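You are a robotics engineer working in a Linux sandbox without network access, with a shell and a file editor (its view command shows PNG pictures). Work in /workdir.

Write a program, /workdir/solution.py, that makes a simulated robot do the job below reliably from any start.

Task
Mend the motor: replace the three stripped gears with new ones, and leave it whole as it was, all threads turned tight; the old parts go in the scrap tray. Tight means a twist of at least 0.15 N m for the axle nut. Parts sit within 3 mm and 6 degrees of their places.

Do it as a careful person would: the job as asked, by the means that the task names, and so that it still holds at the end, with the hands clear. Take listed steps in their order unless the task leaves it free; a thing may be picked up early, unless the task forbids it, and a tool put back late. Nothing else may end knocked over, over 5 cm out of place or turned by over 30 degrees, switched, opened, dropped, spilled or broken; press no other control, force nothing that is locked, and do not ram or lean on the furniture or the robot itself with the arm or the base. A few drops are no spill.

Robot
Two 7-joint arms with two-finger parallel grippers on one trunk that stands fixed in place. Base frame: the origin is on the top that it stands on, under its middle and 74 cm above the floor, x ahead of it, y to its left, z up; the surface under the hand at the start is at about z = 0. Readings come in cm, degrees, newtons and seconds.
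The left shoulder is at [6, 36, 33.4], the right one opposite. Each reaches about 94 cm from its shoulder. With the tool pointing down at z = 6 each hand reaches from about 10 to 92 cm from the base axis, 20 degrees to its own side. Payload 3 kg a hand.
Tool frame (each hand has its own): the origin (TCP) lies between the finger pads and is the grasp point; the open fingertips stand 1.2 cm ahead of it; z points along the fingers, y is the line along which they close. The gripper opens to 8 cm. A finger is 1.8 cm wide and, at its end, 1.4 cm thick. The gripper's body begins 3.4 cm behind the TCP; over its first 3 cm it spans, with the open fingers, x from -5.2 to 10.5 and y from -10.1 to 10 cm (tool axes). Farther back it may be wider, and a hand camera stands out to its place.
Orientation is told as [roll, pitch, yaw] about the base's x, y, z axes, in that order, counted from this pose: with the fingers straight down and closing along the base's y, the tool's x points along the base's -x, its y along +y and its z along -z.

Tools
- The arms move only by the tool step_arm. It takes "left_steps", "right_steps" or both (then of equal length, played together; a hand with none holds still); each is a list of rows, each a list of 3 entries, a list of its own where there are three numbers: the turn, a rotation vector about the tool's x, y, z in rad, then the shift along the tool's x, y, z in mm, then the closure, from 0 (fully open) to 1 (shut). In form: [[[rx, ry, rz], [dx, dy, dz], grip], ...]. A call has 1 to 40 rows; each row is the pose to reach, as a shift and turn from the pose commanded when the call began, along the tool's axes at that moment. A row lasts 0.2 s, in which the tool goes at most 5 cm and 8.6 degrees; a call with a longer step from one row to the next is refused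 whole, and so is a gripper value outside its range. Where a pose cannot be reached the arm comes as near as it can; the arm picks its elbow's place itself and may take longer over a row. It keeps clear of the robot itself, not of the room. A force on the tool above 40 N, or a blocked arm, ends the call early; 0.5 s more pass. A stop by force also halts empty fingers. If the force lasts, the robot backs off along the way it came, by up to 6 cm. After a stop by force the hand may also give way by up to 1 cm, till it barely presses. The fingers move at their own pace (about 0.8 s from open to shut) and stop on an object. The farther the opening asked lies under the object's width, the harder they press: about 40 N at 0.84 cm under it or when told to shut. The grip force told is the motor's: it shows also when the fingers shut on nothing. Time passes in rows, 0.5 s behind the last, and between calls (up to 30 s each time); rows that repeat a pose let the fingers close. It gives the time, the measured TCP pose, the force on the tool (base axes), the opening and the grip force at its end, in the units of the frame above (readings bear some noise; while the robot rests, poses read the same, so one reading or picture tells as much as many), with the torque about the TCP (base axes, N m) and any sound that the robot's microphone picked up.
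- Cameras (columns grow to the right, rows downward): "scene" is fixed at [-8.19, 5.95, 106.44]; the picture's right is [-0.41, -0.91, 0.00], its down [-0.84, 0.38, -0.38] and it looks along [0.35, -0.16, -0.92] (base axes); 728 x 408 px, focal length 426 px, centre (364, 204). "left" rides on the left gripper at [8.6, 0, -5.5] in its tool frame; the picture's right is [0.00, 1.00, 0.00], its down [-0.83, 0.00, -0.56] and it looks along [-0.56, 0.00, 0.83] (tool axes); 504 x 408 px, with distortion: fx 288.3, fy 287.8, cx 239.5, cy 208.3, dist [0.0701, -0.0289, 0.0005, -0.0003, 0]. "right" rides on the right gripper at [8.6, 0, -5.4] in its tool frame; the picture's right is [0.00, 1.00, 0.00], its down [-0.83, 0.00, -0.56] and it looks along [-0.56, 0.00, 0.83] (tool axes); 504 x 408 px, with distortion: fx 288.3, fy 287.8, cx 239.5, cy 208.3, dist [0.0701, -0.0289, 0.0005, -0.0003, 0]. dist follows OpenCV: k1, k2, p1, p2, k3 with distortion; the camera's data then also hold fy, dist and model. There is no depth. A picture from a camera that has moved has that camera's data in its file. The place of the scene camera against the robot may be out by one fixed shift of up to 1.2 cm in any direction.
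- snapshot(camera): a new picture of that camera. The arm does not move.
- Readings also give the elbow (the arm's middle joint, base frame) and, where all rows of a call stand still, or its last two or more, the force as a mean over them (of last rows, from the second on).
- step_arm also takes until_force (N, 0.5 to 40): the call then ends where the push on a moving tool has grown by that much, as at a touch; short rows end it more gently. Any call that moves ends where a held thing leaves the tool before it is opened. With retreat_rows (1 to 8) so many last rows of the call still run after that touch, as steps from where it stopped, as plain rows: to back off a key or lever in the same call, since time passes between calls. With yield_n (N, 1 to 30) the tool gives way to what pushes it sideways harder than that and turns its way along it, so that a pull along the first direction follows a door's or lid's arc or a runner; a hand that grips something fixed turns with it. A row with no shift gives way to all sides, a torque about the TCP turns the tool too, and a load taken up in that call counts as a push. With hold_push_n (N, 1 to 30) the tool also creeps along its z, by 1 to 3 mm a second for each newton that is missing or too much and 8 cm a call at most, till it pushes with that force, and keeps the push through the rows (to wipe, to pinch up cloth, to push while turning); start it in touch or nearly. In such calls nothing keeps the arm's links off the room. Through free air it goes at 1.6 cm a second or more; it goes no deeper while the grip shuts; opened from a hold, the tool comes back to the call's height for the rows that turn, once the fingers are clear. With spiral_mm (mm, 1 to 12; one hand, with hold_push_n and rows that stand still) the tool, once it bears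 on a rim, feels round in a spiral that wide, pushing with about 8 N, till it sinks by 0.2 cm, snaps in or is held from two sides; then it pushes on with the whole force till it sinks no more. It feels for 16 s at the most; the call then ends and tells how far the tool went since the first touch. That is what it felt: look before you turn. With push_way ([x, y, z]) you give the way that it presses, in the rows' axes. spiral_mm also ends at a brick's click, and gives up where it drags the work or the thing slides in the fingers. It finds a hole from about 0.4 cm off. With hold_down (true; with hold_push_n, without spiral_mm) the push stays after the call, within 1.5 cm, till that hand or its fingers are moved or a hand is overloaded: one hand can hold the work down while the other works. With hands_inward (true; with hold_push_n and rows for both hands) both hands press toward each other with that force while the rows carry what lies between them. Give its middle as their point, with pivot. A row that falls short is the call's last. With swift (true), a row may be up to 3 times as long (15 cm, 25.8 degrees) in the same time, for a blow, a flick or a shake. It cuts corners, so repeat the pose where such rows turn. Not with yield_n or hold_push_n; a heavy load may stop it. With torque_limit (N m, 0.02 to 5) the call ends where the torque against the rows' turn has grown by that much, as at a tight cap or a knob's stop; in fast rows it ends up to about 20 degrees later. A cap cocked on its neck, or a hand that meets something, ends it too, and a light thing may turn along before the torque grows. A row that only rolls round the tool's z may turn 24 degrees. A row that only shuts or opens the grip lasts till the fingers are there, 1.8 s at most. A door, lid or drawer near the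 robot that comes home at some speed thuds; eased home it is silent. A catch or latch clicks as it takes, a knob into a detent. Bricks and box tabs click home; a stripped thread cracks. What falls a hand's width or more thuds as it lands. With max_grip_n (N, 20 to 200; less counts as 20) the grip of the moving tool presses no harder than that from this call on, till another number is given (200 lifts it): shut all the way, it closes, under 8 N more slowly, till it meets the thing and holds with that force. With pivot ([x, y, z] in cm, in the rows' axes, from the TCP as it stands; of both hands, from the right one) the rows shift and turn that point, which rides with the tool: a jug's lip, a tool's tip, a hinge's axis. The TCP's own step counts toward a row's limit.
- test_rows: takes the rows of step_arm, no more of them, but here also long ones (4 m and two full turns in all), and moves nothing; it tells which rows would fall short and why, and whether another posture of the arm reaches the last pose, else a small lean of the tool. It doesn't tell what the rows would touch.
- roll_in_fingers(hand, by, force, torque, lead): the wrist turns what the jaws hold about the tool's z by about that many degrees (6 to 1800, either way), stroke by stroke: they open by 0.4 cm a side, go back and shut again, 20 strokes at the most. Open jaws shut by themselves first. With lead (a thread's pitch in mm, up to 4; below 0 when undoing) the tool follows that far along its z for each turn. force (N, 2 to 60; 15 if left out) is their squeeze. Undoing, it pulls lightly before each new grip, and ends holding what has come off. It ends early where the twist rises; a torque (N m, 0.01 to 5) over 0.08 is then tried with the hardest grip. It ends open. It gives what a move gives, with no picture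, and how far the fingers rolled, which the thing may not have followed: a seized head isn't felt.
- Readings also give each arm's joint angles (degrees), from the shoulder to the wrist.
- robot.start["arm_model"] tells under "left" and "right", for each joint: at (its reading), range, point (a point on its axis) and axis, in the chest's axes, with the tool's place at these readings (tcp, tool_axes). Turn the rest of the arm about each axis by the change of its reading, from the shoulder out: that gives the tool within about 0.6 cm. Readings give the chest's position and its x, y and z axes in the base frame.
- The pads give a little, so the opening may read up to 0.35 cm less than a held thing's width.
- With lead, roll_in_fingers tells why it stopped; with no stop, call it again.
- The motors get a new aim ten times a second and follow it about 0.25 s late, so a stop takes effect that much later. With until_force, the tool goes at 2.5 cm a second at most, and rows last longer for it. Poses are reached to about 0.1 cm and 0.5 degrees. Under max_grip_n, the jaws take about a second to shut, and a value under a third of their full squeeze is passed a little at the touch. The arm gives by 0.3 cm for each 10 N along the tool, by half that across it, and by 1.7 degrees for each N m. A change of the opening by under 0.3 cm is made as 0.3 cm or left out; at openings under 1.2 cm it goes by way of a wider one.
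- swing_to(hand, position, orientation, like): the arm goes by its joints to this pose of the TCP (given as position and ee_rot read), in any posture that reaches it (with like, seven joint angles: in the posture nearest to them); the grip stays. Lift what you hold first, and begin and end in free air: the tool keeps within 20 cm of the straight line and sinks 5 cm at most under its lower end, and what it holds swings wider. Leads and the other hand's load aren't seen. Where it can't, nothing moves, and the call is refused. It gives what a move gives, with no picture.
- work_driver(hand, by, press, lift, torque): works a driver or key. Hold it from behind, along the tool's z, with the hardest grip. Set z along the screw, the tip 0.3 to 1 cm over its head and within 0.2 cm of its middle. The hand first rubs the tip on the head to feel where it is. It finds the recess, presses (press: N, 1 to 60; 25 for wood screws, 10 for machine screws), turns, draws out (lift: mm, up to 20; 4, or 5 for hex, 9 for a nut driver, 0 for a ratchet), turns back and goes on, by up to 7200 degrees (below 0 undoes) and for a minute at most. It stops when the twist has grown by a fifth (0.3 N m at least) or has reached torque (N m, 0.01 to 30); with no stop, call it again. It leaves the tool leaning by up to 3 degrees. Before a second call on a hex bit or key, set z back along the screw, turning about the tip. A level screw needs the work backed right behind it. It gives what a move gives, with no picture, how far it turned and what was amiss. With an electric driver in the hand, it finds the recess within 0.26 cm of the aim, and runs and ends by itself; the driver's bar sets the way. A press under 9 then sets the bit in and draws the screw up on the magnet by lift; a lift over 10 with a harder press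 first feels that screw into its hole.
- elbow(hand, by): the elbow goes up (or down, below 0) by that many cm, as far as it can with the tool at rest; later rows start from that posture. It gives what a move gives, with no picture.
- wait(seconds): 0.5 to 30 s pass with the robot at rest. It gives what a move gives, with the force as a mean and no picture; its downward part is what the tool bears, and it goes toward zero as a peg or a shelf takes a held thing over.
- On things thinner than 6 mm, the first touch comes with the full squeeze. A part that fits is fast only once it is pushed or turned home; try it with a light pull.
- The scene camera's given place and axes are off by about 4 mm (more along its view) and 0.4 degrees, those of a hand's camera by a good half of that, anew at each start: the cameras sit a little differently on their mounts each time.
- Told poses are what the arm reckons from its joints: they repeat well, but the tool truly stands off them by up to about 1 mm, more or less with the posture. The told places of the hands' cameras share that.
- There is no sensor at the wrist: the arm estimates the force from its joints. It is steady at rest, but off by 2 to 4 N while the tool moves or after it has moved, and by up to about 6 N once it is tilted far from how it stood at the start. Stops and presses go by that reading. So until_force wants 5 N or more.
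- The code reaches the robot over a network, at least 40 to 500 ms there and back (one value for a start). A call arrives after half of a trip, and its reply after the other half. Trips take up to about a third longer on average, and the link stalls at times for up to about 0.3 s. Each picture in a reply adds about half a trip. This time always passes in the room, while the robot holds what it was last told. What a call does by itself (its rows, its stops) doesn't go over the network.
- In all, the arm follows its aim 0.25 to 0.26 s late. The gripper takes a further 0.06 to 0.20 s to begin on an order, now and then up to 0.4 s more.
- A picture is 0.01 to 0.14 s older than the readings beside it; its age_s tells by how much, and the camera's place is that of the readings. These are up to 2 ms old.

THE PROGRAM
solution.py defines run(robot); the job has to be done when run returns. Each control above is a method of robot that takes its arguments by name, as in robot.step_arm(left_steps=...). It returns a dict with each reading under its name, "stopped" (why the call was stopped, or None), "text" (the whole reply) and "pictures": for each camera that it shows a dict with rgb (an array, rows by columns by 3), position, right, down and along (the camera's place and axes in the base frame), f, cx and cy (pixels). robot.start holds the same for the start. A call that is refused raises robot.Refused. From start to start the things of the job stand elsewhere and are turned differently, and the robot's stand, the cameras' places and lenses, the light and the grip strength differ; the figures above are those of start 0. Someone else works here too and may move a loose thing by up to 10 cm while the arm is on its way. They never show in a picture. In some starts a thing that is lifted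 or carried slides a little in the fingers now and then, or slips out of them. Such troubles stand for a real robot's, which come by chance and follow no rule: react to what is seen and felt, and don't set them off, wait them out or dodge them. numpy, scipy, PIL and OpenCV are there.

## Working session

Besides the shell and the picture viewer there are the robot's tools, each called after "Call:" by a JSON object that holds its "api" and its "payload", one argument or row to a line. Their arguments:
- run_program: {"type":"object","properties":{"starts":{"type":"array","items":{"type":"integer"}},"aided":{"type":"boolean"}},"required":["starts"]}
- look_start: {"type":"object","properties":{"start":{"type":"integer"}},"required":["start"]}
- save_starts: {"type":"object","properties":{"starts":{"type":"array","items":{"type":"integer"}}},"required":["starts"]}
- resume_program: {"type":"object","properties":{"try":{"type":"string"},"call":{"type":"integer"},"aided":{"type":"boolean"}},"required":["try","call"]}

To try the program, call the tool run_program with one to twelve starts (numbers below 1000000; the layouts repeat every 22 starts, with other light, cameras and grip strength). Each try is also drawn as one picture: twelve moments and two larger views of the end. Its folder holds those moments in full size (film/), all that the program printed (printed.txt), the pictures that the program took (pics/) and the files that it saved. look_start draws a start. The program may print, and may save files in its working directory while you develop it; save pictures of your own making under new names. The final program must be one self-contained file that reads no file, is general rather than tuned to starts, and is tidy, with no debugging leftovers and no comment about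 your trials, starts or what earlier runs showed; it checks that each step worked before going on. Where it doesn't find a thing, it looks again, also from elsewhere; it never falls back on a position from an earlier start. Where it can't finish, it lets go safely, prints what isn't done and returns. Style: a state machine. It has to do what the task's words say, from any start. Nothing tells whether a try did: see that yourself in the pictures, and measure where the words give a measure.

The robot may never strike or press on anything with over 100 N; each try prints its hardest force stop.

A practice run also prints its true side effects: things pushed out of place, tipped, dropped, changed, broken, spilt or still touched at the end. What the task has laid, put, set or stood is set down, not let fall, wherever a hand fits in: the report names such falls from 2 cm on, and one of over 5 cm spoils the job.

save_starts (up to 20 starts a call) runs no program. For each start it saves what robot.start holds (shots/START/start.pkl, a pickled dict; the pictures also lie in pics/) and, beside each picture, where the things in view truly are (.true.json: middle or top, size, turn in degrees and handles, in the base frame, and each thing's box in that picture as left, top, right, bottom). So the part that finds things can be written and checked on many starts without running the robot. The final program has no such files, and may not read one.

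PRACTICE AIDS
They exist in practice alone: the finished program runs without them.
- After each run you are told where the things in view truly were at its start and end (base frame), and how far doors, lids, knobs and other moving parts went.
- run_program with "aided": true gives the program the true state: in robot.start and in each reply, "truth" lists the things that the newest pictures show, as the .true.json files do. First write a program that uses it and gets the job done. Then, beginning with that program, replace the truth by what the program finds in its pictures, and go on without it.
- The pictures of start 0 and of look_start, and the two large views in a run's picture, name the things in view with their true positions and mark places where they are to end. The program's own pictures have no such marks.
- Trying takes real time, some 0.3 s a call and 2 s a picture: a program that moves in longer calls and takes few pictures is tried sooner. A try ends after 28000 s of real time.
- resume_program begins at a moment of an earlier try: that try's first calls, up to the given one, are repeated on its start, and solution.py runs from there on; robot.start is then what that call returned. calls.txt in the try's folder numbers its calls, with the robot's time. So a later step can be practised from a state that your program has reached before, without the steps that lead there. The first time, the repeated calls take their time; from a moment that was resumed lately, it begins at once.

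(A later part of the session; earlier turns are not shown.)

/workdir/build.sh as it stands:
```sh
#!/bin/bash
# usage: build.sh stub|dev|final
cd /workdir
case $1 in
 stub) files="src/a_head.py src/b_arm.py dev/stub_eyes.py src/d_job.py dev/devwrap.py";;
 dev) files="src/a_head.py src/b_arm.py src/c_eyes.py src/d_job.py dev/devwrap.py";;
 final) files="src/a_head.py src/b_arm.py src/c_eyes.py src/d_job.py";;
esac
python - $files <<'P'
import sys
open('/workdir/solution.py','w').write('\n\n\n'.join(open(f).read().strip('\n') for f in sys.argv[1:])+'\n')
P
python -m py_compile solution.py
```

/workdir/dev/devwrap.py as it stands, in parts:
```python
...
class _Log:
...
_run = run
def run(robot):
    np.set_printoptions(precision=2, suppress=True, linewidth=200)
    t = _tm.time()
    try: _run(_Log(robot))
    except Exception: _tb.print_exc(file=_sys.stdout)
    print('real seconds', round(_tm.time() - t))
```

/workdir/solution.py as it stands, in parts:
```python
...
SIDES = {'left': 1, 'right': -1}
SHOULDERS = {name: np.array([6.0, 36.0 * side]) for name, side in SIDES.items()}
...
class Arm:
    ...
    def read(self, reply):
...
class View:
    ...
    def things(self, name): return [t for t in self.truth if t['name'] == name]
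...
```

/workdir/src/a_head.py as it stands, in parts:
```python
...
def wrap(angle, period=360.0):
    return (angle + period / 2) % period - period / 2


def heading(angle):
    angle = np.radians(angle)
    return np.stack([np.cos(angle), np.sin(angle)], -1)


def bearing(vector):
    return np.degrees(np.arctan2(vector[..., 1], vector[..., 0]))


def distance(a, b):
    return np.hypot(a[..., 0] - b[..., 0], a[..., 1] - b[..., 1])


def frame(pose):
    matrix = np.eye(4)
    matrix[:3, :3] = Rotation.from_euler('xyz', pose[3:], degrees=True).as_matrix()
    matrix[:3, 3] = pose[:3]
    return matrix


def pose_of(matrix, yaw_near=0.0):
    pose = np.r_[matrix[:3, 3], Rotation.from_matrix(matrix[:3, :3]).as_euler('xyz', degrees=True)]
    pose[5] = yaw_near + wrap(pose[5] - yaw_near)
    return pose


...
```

Call:
{"api": "run_program", "payload": {
  "starts": [0,12,10],
  "aided": true
}}

```text
start 0: the program ran to its end; ended at 10 s after 6 calls; force stops 0; side effects: none; picture: runs/020_start0/film.png
truly, at the start (base frame, cm): planet gear middle [25.6, -20.7, 2.9], turned -96.0 degrees; planet gear middle [24.8, -28.2, 2.9], turned -65.0 degrees; planet gear middle [24.0, -35.6, 2.9], turned -34.0 degrees; hub shell middle [15.0, -8.0, 9.0], turned -90.0 degrees; axle nut middle [15.0, -8.0, 14.9], turned -90.0 degrees; mot scrap top [23.6, 16.8, 0.4], turned -75.0 degrees; hub motor leaflet middle [44.0, -8.0, 13.3], turned -90.0 degrees; white lead middle [45.9, -56.0, 0.3]; yellow lead middle [38.2, -57.6, 0.3]; green lead middle [30.3, -57.5, 0.3]; white plug middle [43.9, -65.6, 0.6], turned 0.0 degrees; white plug middle [47.9, -65.6, 0.6], turned 0.0 degrees; yellow plug middle [40.1, -67.1, 0.6], turned 0.0 degrees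; yellow plug middle [36.1, -67.1, 0.6], turned 0.0 degrees; green plug middle [32.3, -67.1, 0.6], turned 0.0 degrees; blue lead middle [22.6, -57.6, 0.3]
truly, at the end (base frame, cm): planet gear middle [25.6, -20.7, 2.9], turned -96.0 degrees; planet gear middle [24.8, -28.2, 2.9], turned -65.0 degrees; planet gear middle [24.0, -35.6, 2.9], turned -34.0 degrees; hub shell middle [15.0, -8.0, 9.0], turned -90.0 degrees; axle spacer middle [15.0, -8.0, 13.6], turned -90.0 degrees; axle nut middle [15.0, -8.0, 14.9], turned -90.0 degrees; mot scrap top [23.6, 16.8, 0.4], turned -75.0 degrees; hub motor core middle [15.0, -8.0, 8.0], turned -90.0 degrees; hub motor leaflet middle [44.0, -8.0, 13.3], turned -90.0 degrees; scrap tray middle [23.6, 16.8, 1.5], turned -75.0 degrees; gear board middle [24.8, -28.2, 1.5], turned -96.0 degrees
STATE survey axle nut
  # 1 1.2   [42.43,-46.7,45.0] [0.0,-0.1,0.0] [-1.3,-0.6,-0.9] 8.0 [-15.1,-32.7,-1.0,133.0,-0.5,79.6,-15.9]  
  # 2 2.9 swing_to  [39.03,-41.01,59.98] [12.1,-0.1,0.0] [-0.7,0.0,-1.7] 8.0 [17.3,-36.6,-20.2,111.1,0.3,103.5,0.8]  
  # 3 3.6   [48.49,0.05,38.06] [0.0,0.0,0.0] [0.7,1.1,0.4] 8.0 [34.3,-0.3,5.9,111.6,0.1,68.7,40.2]  
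  # 4 8.6   [27.38,-0.03,35.05] [0.0,-0.1,-147.0] [0.4,0.6,0.0] 8.0 [56.1,-23.3,2.9,140.1,1.4,63.2,-88.8]  
  # 5 10.2   [23.96,-0.01,33.99] [0.1,0.2,-180.0] [0.1,0.1,-0.3] 8.0 [63.0,-25.9,0.5,143.9,0.2,61.8,-116.6]  
   pic s000_survey_axle (call 6)
Traceback (most recent call last):
  File "solution.py", line 741, in run
    try: _run(_Log(robot))
         ~~~~^^^^^^^^^^^^^
  File "solution.py", line 697, in run
    Job(robot).run()
    ~~~~~~~~~~~~~~^^
  File "solution.py", line 336, in run
    state = state()
  File "solution.py", line 455, in survey
    self.leaflet = find_leaflet(self.look_from(self.axle + [9, 0], 0))
                                ~~~~~~~~~~~~~~^^^^^^^^^^^^^^^^^^^^^^^
  File "solution.py", line 401, in look_from
    self.travel([(pose, pose) for pose in poses])
    ~~~~~~~~~~~^^^^^^^^^^^^^^^^^^^^^^^^^^^^^^^^^^
  File "solution.py", line 393, in travel
    for path in self.routes(pose)[:3]:
                ~~~~~~~~~~~^^^^^^
  File "solution.py", line 377, in routes
    wanted = min(2.0, clearance(obstacles, points, [start, goal]) - 0.1)
                      ~~~~~~~~~^^^^^^^^^^^^^^^^^^^^^^^^^^^^^^^^^^
  File "solution.py", line 253, in clearance
    return min(gap(placed).min() for gap in obstacles)
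  File "solution.py", line 253, in <genexpr>
    return min(gap(placed).min() for gap in obstacles)
               ~~~^^^^^^^^
  File "solution.py", line 229, in <lambda>
    return lambda points: np.maximum(distance(points, xy) - radius, points[..., 2] - top)
                                     ~~~~~~~~^^^^^^^^^^^^
  File "solution.py", line 44, in distance
    return np.hypot(a[..., 0] - b[..., 0], a[..., 1] - b[..., 1])
                                ~^^^^^^^^
TypeError: list indices must be integers or slices, not tuple
real seconds 8

start 12: the program ran to its end; ended at 11 s after 6 calls; force stops 0; side effects: none; picture: runs/020_start12/film.png
truly, at the start (base frame, cm): planet gear middle [25.3, -13.2, 2.9], turned -115.0 degrees; planet gear middle [22.1, -20.0, 2.9], turned -84.0 degrees; planet gear middle [18.9, -26.7, 2.9], turned -53.0 degrees; hub shell middle [15.0, 2.0, 9.0], turned -90.0 degrees; axle nut middle [15.0, 2.0, 14.9], turned -90.0 degrees; mot scrap top [22.1, 25.6, 0.4], turned -116.0 degrees; hub motor leaflet middle [45.1, 2.6, 13.3], turned -93.0 degrees
truly, at the end (base frame, cm): planet gear middle [25.3, -13.2, 2.9], turned -115.0 degrees; planet gear middle [22.1, -20.0, 2.9], turned -84.0 degrees; planet gear middle [18.9, -26.7, 2.9], turned -53.0 degrees; hub shell middle [15.0, 2.0, 9.0], turned -90.0 degrees; axle spacer middle [15.0, 2.0, 13.6], turned -90.0 degrees; axle nut middle [15.0, 2.0, 14.9], turned -90.0 degrees; mot scrap top [22.1, 25.6, 0.4], turned -116.0 degrees; hub motor core middle [15.0, 2.0, 8.0], turned -90.0 degrees; hub motor leaflet middle [45.1, 2.6, 13.3], turned -93.0 degrees; gear board middle [22.1, -20.0, 1.5], turned -115.0 degrees; scrap tray middle [22.1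, 25.6, 1.5], turned -116.0 degrees
STATE survey axle nut
  # 1 1.3   [60.92,-23.3,44.99] [0.0,0.0,0.0] [-0.3,-0.3,0.0] 8.01 [7.8,0.1,5.2,100.9,0.0,78.9,13.0]  
  # 2 3.2 swing_to  [38.99,-41.03,59.97] [12.0,0.0,-0.3] [0.1,0.2,0.8] 8.01 [17.1,-36.6,-20.0,111.1,0.2,103.5,1.1]  
  # 3 4.0   [53.66,18.04,38.04] [0.0,0.0,0.0] [0.0,-0.5,0.5] 8.01 [14.4,-8.5,6.0,121.0,1.0,67.5,19.9]  
  # 4 9.0   [27.31,-0.03,35.12] [0.2,0.1,-146.8] [0.2,0.7,-0.1] 8.01 [48.3,-23.9,10.2,140.2,4.5,63.2,-91.1]  
  # 5 10.6   [24.0,-0.02,33.96] [-0.1,0.0,179.8] [0.6,0.2,0.1] 8.01 [55.6,-25.9,7.3,143.8,3.5,62.1,-119.7]  
   pic s000_survey_axle (call 6)
Traceback (most recent call last):
  File "solution.py", line 741, in run
    try: _run(_Log(robot))
         ~~~~^^^^^^^^^^^^^
  File "solution.py", line 697, in run
    Job(robot).run()
    ~~~~~~~~~~~~~~^^
  File "solution.py", line 336, in run
    state = state()
  File "solution.py", line 455, in survey
    self.leaflet = find_leaflet(self.look_from(self.axle + [9, 0], 0))
                                ~~~~~~~~~~~~~~^^^^^^^^^^^^^^^^^^^^^^^
  File "solution.py", line 401, in look_from
    self.travel([(pose, pose) for pose in poses])
    ~~~~~~~~~~~^^^^^^^^^^^^^^^^^^^^^^^^^^^^^^^^^^
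  File "solution.py", line 393, in travel
    for path in self.routes(pose)[:3]:
                ~~~~~~~~~~~^^^^^^
  File "solution.py", line 377, in routes
    wanted = min(2.0, clearance(obstacles, points, [start, goal]) - 0.1)
                      ~~~~~~~~~^^^^^^^^^^^^^^^^^^^^^^^^^^^^^^^^^^
  File "solution.py", line 253, in clearance
    return min(gap(placed).min() for gap in obstacles)
  File "solution.py", line 253, in <genexpr>
    return min(gap(placed).min() for gap in obstacles)
               ~~~^^^^^^^^
  File "solution.py", line 229, in <lambda>
    return lambda points: np.maximum(distance(points, xy) - radius, points[..., 2] - top)
                                     ~~~~~~~~^^^^^^^^^^^^
  File "solution.py", line 44, in distance
    return np.hypot(a[..., 0] - b[..., 0], a[..., 1] - b[..., 1])
                                ~^^^^^^^^
TypeError: list indices must be integers or slices, not tuple
real seconds 8

start 10: the program ran to its end; ended at 25 s after 11 calls; force stops 0; side effects: none; picture: runs/020_start10/film.png
truly, at the start (base frame, cm): planet gear middle [20.5, -3.2, 2.9], turned -80.0 degrees; planet gear middle [21.8, -10.6, 2.9], turned -49.0 degrees; planet gear middle [23.2, -18.0, 2.9], turned -18.0 degrees; hub shell middle [15.0, 12.0, 9.0], turned -90.0 degrees; axle nut middle [15.0, 12.0, 14.9], turned -90.0 degrees; mot scrap top [25.0, 32.9, 0.4], turned -92.0 degrees; hub motor leaflet middle [43.3, 12.2, 13.3], turned -90.0 degrees; scrap tray middle [25.0, 32.9, 1.5], turned -92.0 degrees; yellow t-shirt middle [33.1, 64.1, 3.5], its own corners (two of the hem, then the upper outer ends) [[27.1, 61.7, 0.1], [32.2, 66.4, 0.1], [43.9, 63.1, 0.1], [35.5, 60.3, 0.1]], the middle of its top edge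 [34.7, 61.9, 7.6], 17% lying open
truly, at the end (base frame, cm): planet gear middle [20.5, -3.2, 2.9], turned -80.0 degrees; planet gear middle [21.8, -10.6, 2.9], turned -49.0 degrees; planet gear middle [23.2, -18.0, 2.9], turned -18.0 degrees; hub shell middle [15.0, 12.0, 9.0], turned -90.0 degrees; axle spacer middle [15.0, 12.0, 13.6], turned -90.0 degrees; axle nut middle [15.0, 12.0, 14.9], turned -90.0 degrees; mot scrap top [25.0, 32.9, 0.4], turned -92.0 degrees; hub motor leaflet middle [43.3, 12.2, 13.3], turned -90.0 degrees; gear board middle [21.8, -10.6, 1.5], turned -80.0 degrees; hub motor core middle [15.0, 12.0, 8.0], turned -90.0 degrees
.0 [17.1,-36.4,-20.1,110.9,0.3,103.7,0.6]  
  # 3 4.4   [37.26,41.79,38.03] [0.0,0.0,0.0] [1.7,-1.4,0.9] 8.0 [-12.9,-44.3,1.9,150.9,1.4,73.5,-11.8]  
  # 4 9.4   [29.3,-0.04,35.75] [-0.1,0.1,-127.0] [1.9,-0.4,0.8] 8.0 [30.9,-23.8,23.9,137.4,10.3,65.1,-78.4]  
  # 5 11.6   [24.05,-0.01,34.03] [0.3,0.1,-179.7] [1.2,-1.4,1.4] 8.0 [42.5,-27.5,19.2,143.8,10.0,62.5,-124.7]  
   pic s000_survey_axle (call 6)
  # 7 16.8   [37.49,8.45,37.28] [0.0,0.3,-27.7] [-0.4,-1.1,-0.1] 8.0 [5.0,-28.8,31.8,136.9,15.7,69.1,0.0]  
  # 8 18.2   [40.06,10.03,38.09] [0.2,-0.1,0.4] [-1.0,-1.0,-1.3] 8.0 [-3.3,-28.5,35.6,134.4,16.9,70.2,23.3]  
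  # 9 19.2   [39.97,10.02,45.04] [0.2,-0.2,0.2] [1.0,0.7,-1.0] 8.0 [-3.2,-29.6,32.8,125.5,15.5,80.2,23.5]  
  # 10 21.5 swing_to  [39.0,41.04,59.99] [-11.9,-0.3,-0.2] [0.8,-2.3,-0.6] 8.0 [17.3,-36.7,-20.1,111.2,0.1,103.4,0.7]  
  # 11 24.9   [36.09,0.01,37.95] [-0.2,-0.2,-0.4] [1.1,-1.2,0.5] 8.0 [27.7,-16.5,20.6,128.4,6.0,67.3,45.6]  
Traceback (most recent call last):
  File "solution.py", line 741, in run
    try: _run(_Log(robot))
         ~~~~^^^^^^^^^^^^^
  File "solution.py", line 697, in run
    Job(robot).run()
    ~~~~~~~~~~~~~~^^
  File "solution.py", line 336, in run
    state = state()
  File "solution.py", line 455, in survey
    self.leaflet = find_leaflet(self.look_from(self.axle + [9, 0], 0))
                                ~~~~~~~~~~~~~~^^^^^^^^^^^^^^^^^^^^^^^
  File "solution.py", line 401, in look_from
    self.travel([(pose, pose) for pose in poses])
    ~~~~~~~~~~~^^^^^^^^^^^^^^^^^^^^^^^^^^^^^^^^^^
  File "solution.py", line 393, in travel
    for path in self.routes(pose)[:3]:
                ~~~~~~~~~~~^^^^^^
  File "solution.py", line 377, in routes
    wanted = min(2.0, clearance(obstacles, points, [start, goal]) - 0.1)
                      ~~~~~~~~~^^^^^^^^^^^^^^^^^^^^^^^^^^^^^^^^^^
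  File "solution.py", line 253, in clearance
    return min(gap(placed).min() for gap in obstacles)
  File "solution.py", line 253, in <genexpr>
    return min(gap(placed).min() for gap in obstacles)
               ~~~^^^^^^^^
  File "solution.py", line 229, in <lambda>
    return lambda points: np.maximum(distance(points, xy) - radius, points[..., 2] - top)
                                     ~~~~~~~~^^^^^^^^^^^^
  File "solution.py", line 44, in distance
    return np.hypot(a[..., 0] - b[..., 0], a[..., 1] - b[..., 1])
                                ~^^^^^^^^
TypeError: list indices must be integers or slices, not tuple
real seconds 19
```

```bash
cd /workdir; python - <<'E'
s=open('src/a_head.py').read()
s=s.replace("""def distance(a, b):
    return np.hypot(a[..., 0] - b[..., 0], a[..., 1] - b[..., 1])""","""def distance(a, b):
    \"\"\"As seen from above.\"\"\"
    return np.linalg.norm(np.asarray(a)[..., :2] - np.asarray(b)[..., :2], axis=-1)""")
open('src/a_head.py','w').write(s)
s=open('dev/devwrap.py').read()
s=s.replace("""    t = _tm.time()
    try: _run(_Log(robot))
    except Exception: _tb.print_exc(file=_sys.stdout)
    print('real seconds', round(_tm.time() - t))""","""    t = _tm.time(); out = _sys.stdout; _sys.stdout = open('log.txt', 'w', buffering=1)
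    try: _run(_Log(robot))
    except Exception: _tb.print_exc(file=_sys.stdout)
    print('real seconds', round(_tm.time() - t))
    _sys.stdout.close(); _sys.stdout = out
    lines = [l[:140] for l in open('log.txt').read().split('\\n') if l and not l.startswith(('  #', '   pic', '   test', 'STATE', '  .'))]
    print('\\n'.join(lines[-8:]))""")
open('dev/devwrap.py','w').write(s)
E
cat > dev/mock.py <<'E'
"""A perfect toy robot with the truth, for catching errors in the job's logic."""
import sys, os, numpy as np, pickle, json, glob
sys.path.insert(0,'/workdir'); os.makedirs('/tmp/mock',exist_ok=True); os.chdir('/tmp/mock')
import solution as S
from scipy.spatial.transform import Rotation as Rot
class Refused(Exception): pass
class Mock:
    Refused=Refused
    def __init__(s,m,tray,gears,leaf):
        s.pose={'left':np.array([50,0,38,0,0,0.]),'right':np.array([42,-46,36,0,0,0.])}; s.w={'left':8.,'right':8.}; s.held=None; s.t=0
        P=S.pose_at; c=np.array([15,m])
        s.things=[['axle nut',S.NUT,P(c,14.3,-90)],['axle spacer',S.SPACER,P(c,13,-90)],['hub shell',S.SHELL,P(c,5,-90)],['retaining plate',S.PLATE,P(c,9.6,-180)]]
        s.things+=[['stripped gear',S.OLD_GEAR,P(c+3.375*S.heading(a),8.3,a)] for a in(180,60,-60)]+[['planet gear',S.NEW_GEAR,P(g,2.3,g[2])] for g in gears]
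        s.fixed=[dict(name='scrap tray',centre=list(tray[:2])+[1.5],yaw=tray[2]),dict(name='hub motor leaflet',centre=list(leaf[:2])+[13],yaw=leaf[2])]
        s.start=s.reply()
    def reply(s,stopped=None):
        r=dict(stopped=stopped,text='',t=s.t)
        for h,p in s.pose.items():
            j7=S.SIDES[h]*(p[5]-S.bearing(p[:2]-S.SHOULDERS[h]))
            r.update({h+'_position':p[:3].round(2).tolist(),h+'_ee_rot':S.wrap(p[3:]).round(1).tolist(),h+'_force':[0,0,0],h+'_torque':[0,0,0],h+'_grip_width':s.w[h],h+'_grip_force':39 if s.held and s.held[2]==h else 0,h+'_joint angles':[0]*6+[round(j7)]})
        return r
    def close(s,h):
        H=S.frame(s.pose[h])
        t=min(s.things,key=lambda t:np.linalg.norm(t[2][:3]+[0,0,t[1].grip_height]-H[:3,3]))
        if np.linalg.norm(t[2][:3]+[0,0,t[1].grip_height]-H[:3,3])<0.8: s.held=(t,np.linalg.inv(H)@S.frame(t[2]),h); s.w[h]=t[1].width
        else: s.w[h]=0.
    def step_arm(s,until_force=None,**kw):
        h='left' if 'left_steps' in kw else 'right'; H=S.frame(s.pose[h]); rows=kw[h+'_steps']; assert 1<=len(rows)<=40
        for r,d,g in rows:
            D=np.eye(4); D[:3,:3]=Rot.from_rotvec(np.array(r)*S.TOOL_AXES).as_matrix(); D[:3,3]=np.array(d)/10*S.TOOL_AXES
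            new=S.pose_of(H@D,s.pose[h][5]); assert np.linalg.norm(new[:3]-s.pose[h][:3])<5 and np.linalg.norm(new[3:]-s.pose[h][3:])<8.7
            s.pose[h]=new; s.t+=0.2
            if g==1 and not s.held: s.close(h)
            if g<1:
                s.w[h]=round(8*(1-g),2)
                if s.held and s.held[2]==h: s.held[0][2][3:5]=0; s.held=None
            if s.held and s.held[2]==h:
                s.held[0][2]=S.pose_of(S.frame(new)@s.held[1])
                if until_force and s.held[0][2][2]<0.01: return s.reply('touch')
        return s.reply()
    def test_rows(s,**kw): return dict(text='every row is in reach')
    def swing_to(s,hand,position,orientation,like=None): s.pose[hand]=np.r_[position,orientation]; return s.reply()
    def wait(s,seconds): return s.reply()
    def elbow(s,hand,by): return s.reply()
    def roll_in_fingers(s,hand,by,**kw):
        if by<0: s.close(hand); s.pose[hand][2]+=1.5; return s.reply('it has come off its thread and is still held')
        s.held=None; s.things[0][2][2]=14.3; s.w[hand]=3.3; s.pose[hand][2]=15.8; return s.reply('the twist at the wrist rose to the torque asked for')
    def snapshot(s,camera):
        T=list(s.fixed)
        for n,k,p in s.things:
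            c=p[:3]+[0,0,k.height/2]; yaw=p[5]
            if k is S.PLATE: c[:2]+=0.92*S.heading(yaw); yaw+=90
            T.append(dict(name=n,centre=c.tolist(),yaw=yaw,tilt=0))
        return dict(truth=T,pictures={camera:dict(rgb=np.zeros((4,4,3),'u1'))},stopped=None,text='')
L={0:(-8,(23.6,16.8,-75),[(25.6,-20.7,-96),(24.8,-28.2,-65),(24,-35.6,-34)],(44,-8,-90)),
12:(2,(22.1,25.6,-116),[(25.3,-13.2,-115),(22.1,-20,-84),(18.9,-26.7,-53)],(45.1,2.6,-93)),
10:(12,(25,32.9,-92),[(20.5,-3.2,-80),(21.8,-10.6,-49),(23.2,-18,-18)],(43.3,12.2,-90))}
if __name__=='__main__':
  for k in map(int,sys.argv[1:]):
    m=Mock(*L[k]); S.run(m); os.replace('log.txt',f'log{k}.txt')
    for t in m.things: print(t[0],t[2].round(1))
E
./build.sh stub; time python dev/mock.py 0 12 10
```

```text
FIT short by -0.09462702209526341
FIT short by -0.10351511474204322
FIT short by -0.1044156370765208
FIT short by -0.09110292019183142
FIT short by -0.09866805024855907
FIT short by -0.0983061065969455
real seconds 8
axle nut [ 15.   -8.   14.3   0.    0.  -60. ]
axle spacer [ 15.   -8.   12.9   0.    0.  -90. ]
hub shell [ 15.   -8.    4.9   0.    0.  -90. ]
retaining plate [ 15.   -8.    9.5   0.    0.  180. ]
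stripped gear [ 25.3  10.4  -0.1   0.    0.  -75. ]
stripped gear [ 21.9  23.2   0.8   0.    0.  -49.1]
stripped gear [ 23.6  16.8   0.4   0.    0.  -75. ]
planet gear [ 11.6  -8.    8.2   0.    0.  -46.7]
planet gear [ 16.7 -10.9   8.2   0.    0.    6.7]
planet gear [ 16.7  -5.1   8.2   0.    0.  153.3]
FIT short by -0.1068184068576965
FIT short by -0.10749662475959454
FIT short by -0.0967109845963261
FIT short by -0.09430384314708462
FIT short by -0.09064504827125752
FIT short by -0.10159857929950178
real seconds 10
axle nut [  15.     2.    14.3   -0.    -0.  -120. ]
axle spacer [ 15.    2.   12.9   0.    0.  -89.9]
hub shell [ 15.    2.    4.9   0.    0.  -90. ]
retaining plate [  15.     2.     9.5    0.     0.  -179.9]
stripped gear [ 24.9  24.2   0.8   0.    0.  -30. ]
stripped gear [ 22.   18.3   0.8   0.    0.  -19.1]
stripped gear [ 27.8  30.2   0.8   0.    0.  -30. ]
planet gear [ 11.6   2.    8.2   0.    0.  166.7]
planet gear [ 16.7  -0.9   8.2   0.    0.  -33.3]
planet gear [ 16.7   4.9   8.2   0.    0.  126.6]
FIT short by -0.10309155106785539
FIT short by -0.10202403973859298
FIT short by -0.09855833640680522
FIT short by -0.09066836847851789
FIT short by -0.09497866671752497
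FIT short by -0.10624858276072402
real seconds 10
axle nut [  15.    12.    14.3    0.    -0.  -120. ]
axle spacer [ 15.   12.   12.9   0.    0.  -90. ]
hub shell [ 15.   12.    4.9   0.    0.  -90.1]
retaining plate [ 15.   12.    9.5   0.    0.  180. ]
stripped gear [ 25.2  37.3  -0.1   0.    0.  135. ]
stripped gear [ 21.7  26.4   0.4   0.    0.  -90. ]
stripped gear [ 24.9  30.7  -0.1   0.    0.  125. ]
planet gear [ 11.6  12.    8.2   0.    0.  -20. ]
planet gear [ 16.7   9.1   8.2   0.    0.  166.7]
planet gear [ 16.7  14.9   8.2   0.    0.  -46.7]
real	0m28.630s
user	0m28.355s
sys	0m0.428s
```

```bash
cd /workdir && ls && cat build.sh && wc -l src/* dev/* && cat src/a_head.py
```

```text
__pycache__
build.sh
dev
pics
runs
shots
solution.py
src
start0
v
#!/bin/bash
# usage: build.sh stub|dev|final
cd /workdir
case $1 in
 stub) files="src/a_head.py src/b_arm.py dev/stub_eyes.py src/d_job.py dev/devwrap.py";;
 dev) files="src/a_head.py src/b_arm.py src/c_eyes.py src/d_job.py dev/devwrap.py";;
 final) files="src/a_head.py src/b_arm.py src/c_eyes.py src/d_job.py";;
esac
python - $files <<'P'
import sys
open('/workdir/solution.py','w').write('\n\n\n'.join(open(f).read().strip('\n') for f in sys.argv[1:])+'\n')
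P
python -m py_compile solution.py
    120 src/a_head.py
    140 src/b_arm.py
    407 src/d_job.py
      0 dev/__pycache__
     93 dev/base.py
     49 dev/devwrap.py
     29 dev/explore1.py
     63 dev/kin.py
     61 dev/mock.py
     15 dev/mont.py
     25 dev/stub_eyes.py
     13 dev/topv.py
   1015 totalwc: dev/__pycache__: Is a directory
```

```bash
cd /workdir && cat src/b_arm.py
```

```text
# ---------------------------------------------------------------- the arms

TOOL_AXES = np.array([-1.0, 1.0, -1.0])
SIDES = {'left': 1, 'right': -1}
SHOULDERS = {name: np.array([6.0, 36.0 * side]) for name, side in SIDES.items()}
WRIST = np.array([0.0, 0.0, 20.7])
FULL_OPENING = 8.0


class Arm:
    """One arm. Every move is reckoned from the measured pose, which takes out its lag."""

    def __init__(self, robot, name):
        self.robot, self.name = robot, name
        self.side, self.shoulder = SIDES[name], SHOULDERS[name]
        self.read(robot.start)
        self.opening = self.width

    def read(self, reply):
        def reading(key):
            return np.array(reply[f'{self.name}_{key}'], float)
        self.pose = np.r_[reading('position'), reading('ee_rot')]
        wrist_yaw = bearing(self.pose[:2] - self.shoulder) + self.side * reading('joint angles')[6]
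        self.pose[5] = wrist_yaw + wrap(self.pose[5] - wrist_yaw)
        self.width, self.squeeze = reading('grip_width'), reading('grip_force')
        return reply

    def yaws(self, xy, near, period=360.0):
        """The yaws, whole periods from the given one, that the wrist can take there."""
        middle = bearing(xy[:2] - self.shoulder) - 40 * self.side
        first = middle + wrap(near - middle, period)
        steps = np.arange(-(360 // period), 360 // period + 1)
        return [yaw for yaw in first + period * steps if abs(yaw - middle) < 170]

    def rows(self, poses):
        back = np.linalg.inv(frame(self.pose))
        grip = float(np.clip(1 - self.opening / FULL_OPENING, 0, 1))
        rows = []
        for pose in poses:
            change = back @ frame(pose)
            turn = Rotation.from_matrix(change[:3, :3]).as_rotvec()
            rows.append([(turn * TOOL_AXES).tolist(), (10 * change[:3, 3] * TOOL_AXES).tolist(), grip])
        return {f'{self.name}_steps': rows}

    def step(self, poses, **options):
        holding = self.opening == 0 and self.width > 1
        reply = self.read(self.robot.step_arm(**self.rows(poses), **options))
        if holding and (self.width < 1 or 'left the' in (reply['stopped'] or '')):
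            raise Slipped('the part has left the fingers')
        return reply

    def can_follow(self, path):
        line = line_through([self.pose, *path], step=100, turn=80)
        return 'every row is in reach' in self.robot.test_rows(**self.rows(line))['text']

    def move(self, *path, step=3.5):
        """Goes through free air."""
        line = line_through([self.pose, *path], step, turn=7.0)
        for first in range(0, len(line), 22):
            reply = self.step(line[first:first + 22])
            if reply['stopped'] or np.linalg.norm(self.pose[:3] - line[:first + 22][-1][:3]) > 1:
                raise Setback(reply['stopped'] or 'a pose is out of reach')

    def feel_to(self, pose, step=0.15, force=7):
        """Goes slowly till the pose is reached or the hand meets something. True at a touch."""
        step = max(step, np.linalg.norm(pose[:3] - self.pose[:3]) / 36)
        return bool(self.step(line_through([self.pose, pose], step, turn=1.5), until_force=force)['stopped'])

    def set_opening(self, opening):
        self.opening = opening
        self.step([self.pose])

    def roll(self, by, **options):
        lead = np.copysign(THREAD_PITCH_MM, by)
        reply = self.read(self.robot.roll_in_fingers(hand=self.name, by=by, force=30, lead=lead, **options))
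        self.opening = 0 if self.squeeze > 5 else self.width
        return reply['stopped'] or ''

    def swing_to(self, pose, joints):
        self.read(self.robot.swing_to(hand=self.name, position=pose[:3].tolist(),
                                      orientation=wrap(pose[3:]).tolist(), like=joints))

    def rest(self):
        """Goes up and outward, where it leaves the whole table to the other arm."""
        self.move(at_height(self.pose, max(self.pose[2], 45)))
        self.swing_to(np.array([39, 41 * self.side, 60, -12 * self.side, 0, 0]), [20, -35, -22, 108, 0, 107, 0])


# ---------------------------------------------------------------- clearance

def hand_points(opening):
    """Points on the outside of the fingers, the gripper's body, its camera and the wrist."""
    def block(xs, ys, zs):
        return np.stack(np.meshgrid(xs, ys, zs), -1).reshape(-1, 3)
    both = np.array([-1, 1])
    around = heading(np.arange(0, 360, 45))
    return np.vstack([
        block(0.9 * both, (opening / 2 + 1.4) * both, [-1.2]),
        block(1.0 * both, (opening / 2 + 1.7) * both, [0.7]),
        block(1.1 * both, (opening / 2 + 2.8) * both, [2.4]),
        block(2.2 * both, np.linspace(-10.1, 10.1, 9), [3.4, 10]),
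        block([5.2], 1.7 * both, [4.5, 9]),
        block([-10.5, -8, -5], 2.3 * both, [3.6, 9]),
        *[np.c_[6.5 * around, np.full(8, z)] for z in (12, 19, 26)]])


def post(xy, radius, top):
    return lambda points: np.maximum(distance(points, xy) - radius, points[..., 2] - top)


def tray_walls(pose):
    def gap(points):
        along, across, z = local(pose, points)
        outside = np.maximum(abs(along) - TRAY_SIZE[0] / 2, abs(across) - TRAY_SIZE[1] / 2)
        return np.maximum(abs(outside + 0.2) - 0.3, z - TRAY_RIM)
    return gap


def leaflet_wedge(pose):
    def gap(points):
        depth, across, z = local(pose, points)
        face = (z - LEAFLET_SLOPE * depth) / np.hypot(1, LEAFLET_SLOPE)
        return np.max([face, abs(across) - LEAFLET_WIDTH / 2, depth - LEAFLET_DEPTH, z - LEAFLET_HEIGHT], 0)
    return gap


def clearance(obstacles, points, poses):
    """The least gap between the obstacles and points that ride with the hand through the poses."""
    poses = np.atleast_2d(poses)
    turns = Rotation.from_euler('xyz', poses[:, 3:], degrees=True).as_matrix()
    placed = np.einsum('nij,kj->nki', turns, points) + poses[:, None, :3]
    return min(gap(placed).min() for gap in obstacles)


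def cramp(arm, poses):
    """By how much the wrist comes nearer to its own shoulder than the elbow comfortably folds."""
    poses = np.atleast_2d(poses)
    wrists = poses[:, :3] + Rotation.from_euler('xyz', poses[:, 3:], degrees=True).apply(WRIST)
    span = np.hypot(distance(wrists, arm.shoulder) - 8.8, wrists[:, 2] - 33.4)
    return max(0.0, 22.0 - span.min())
```

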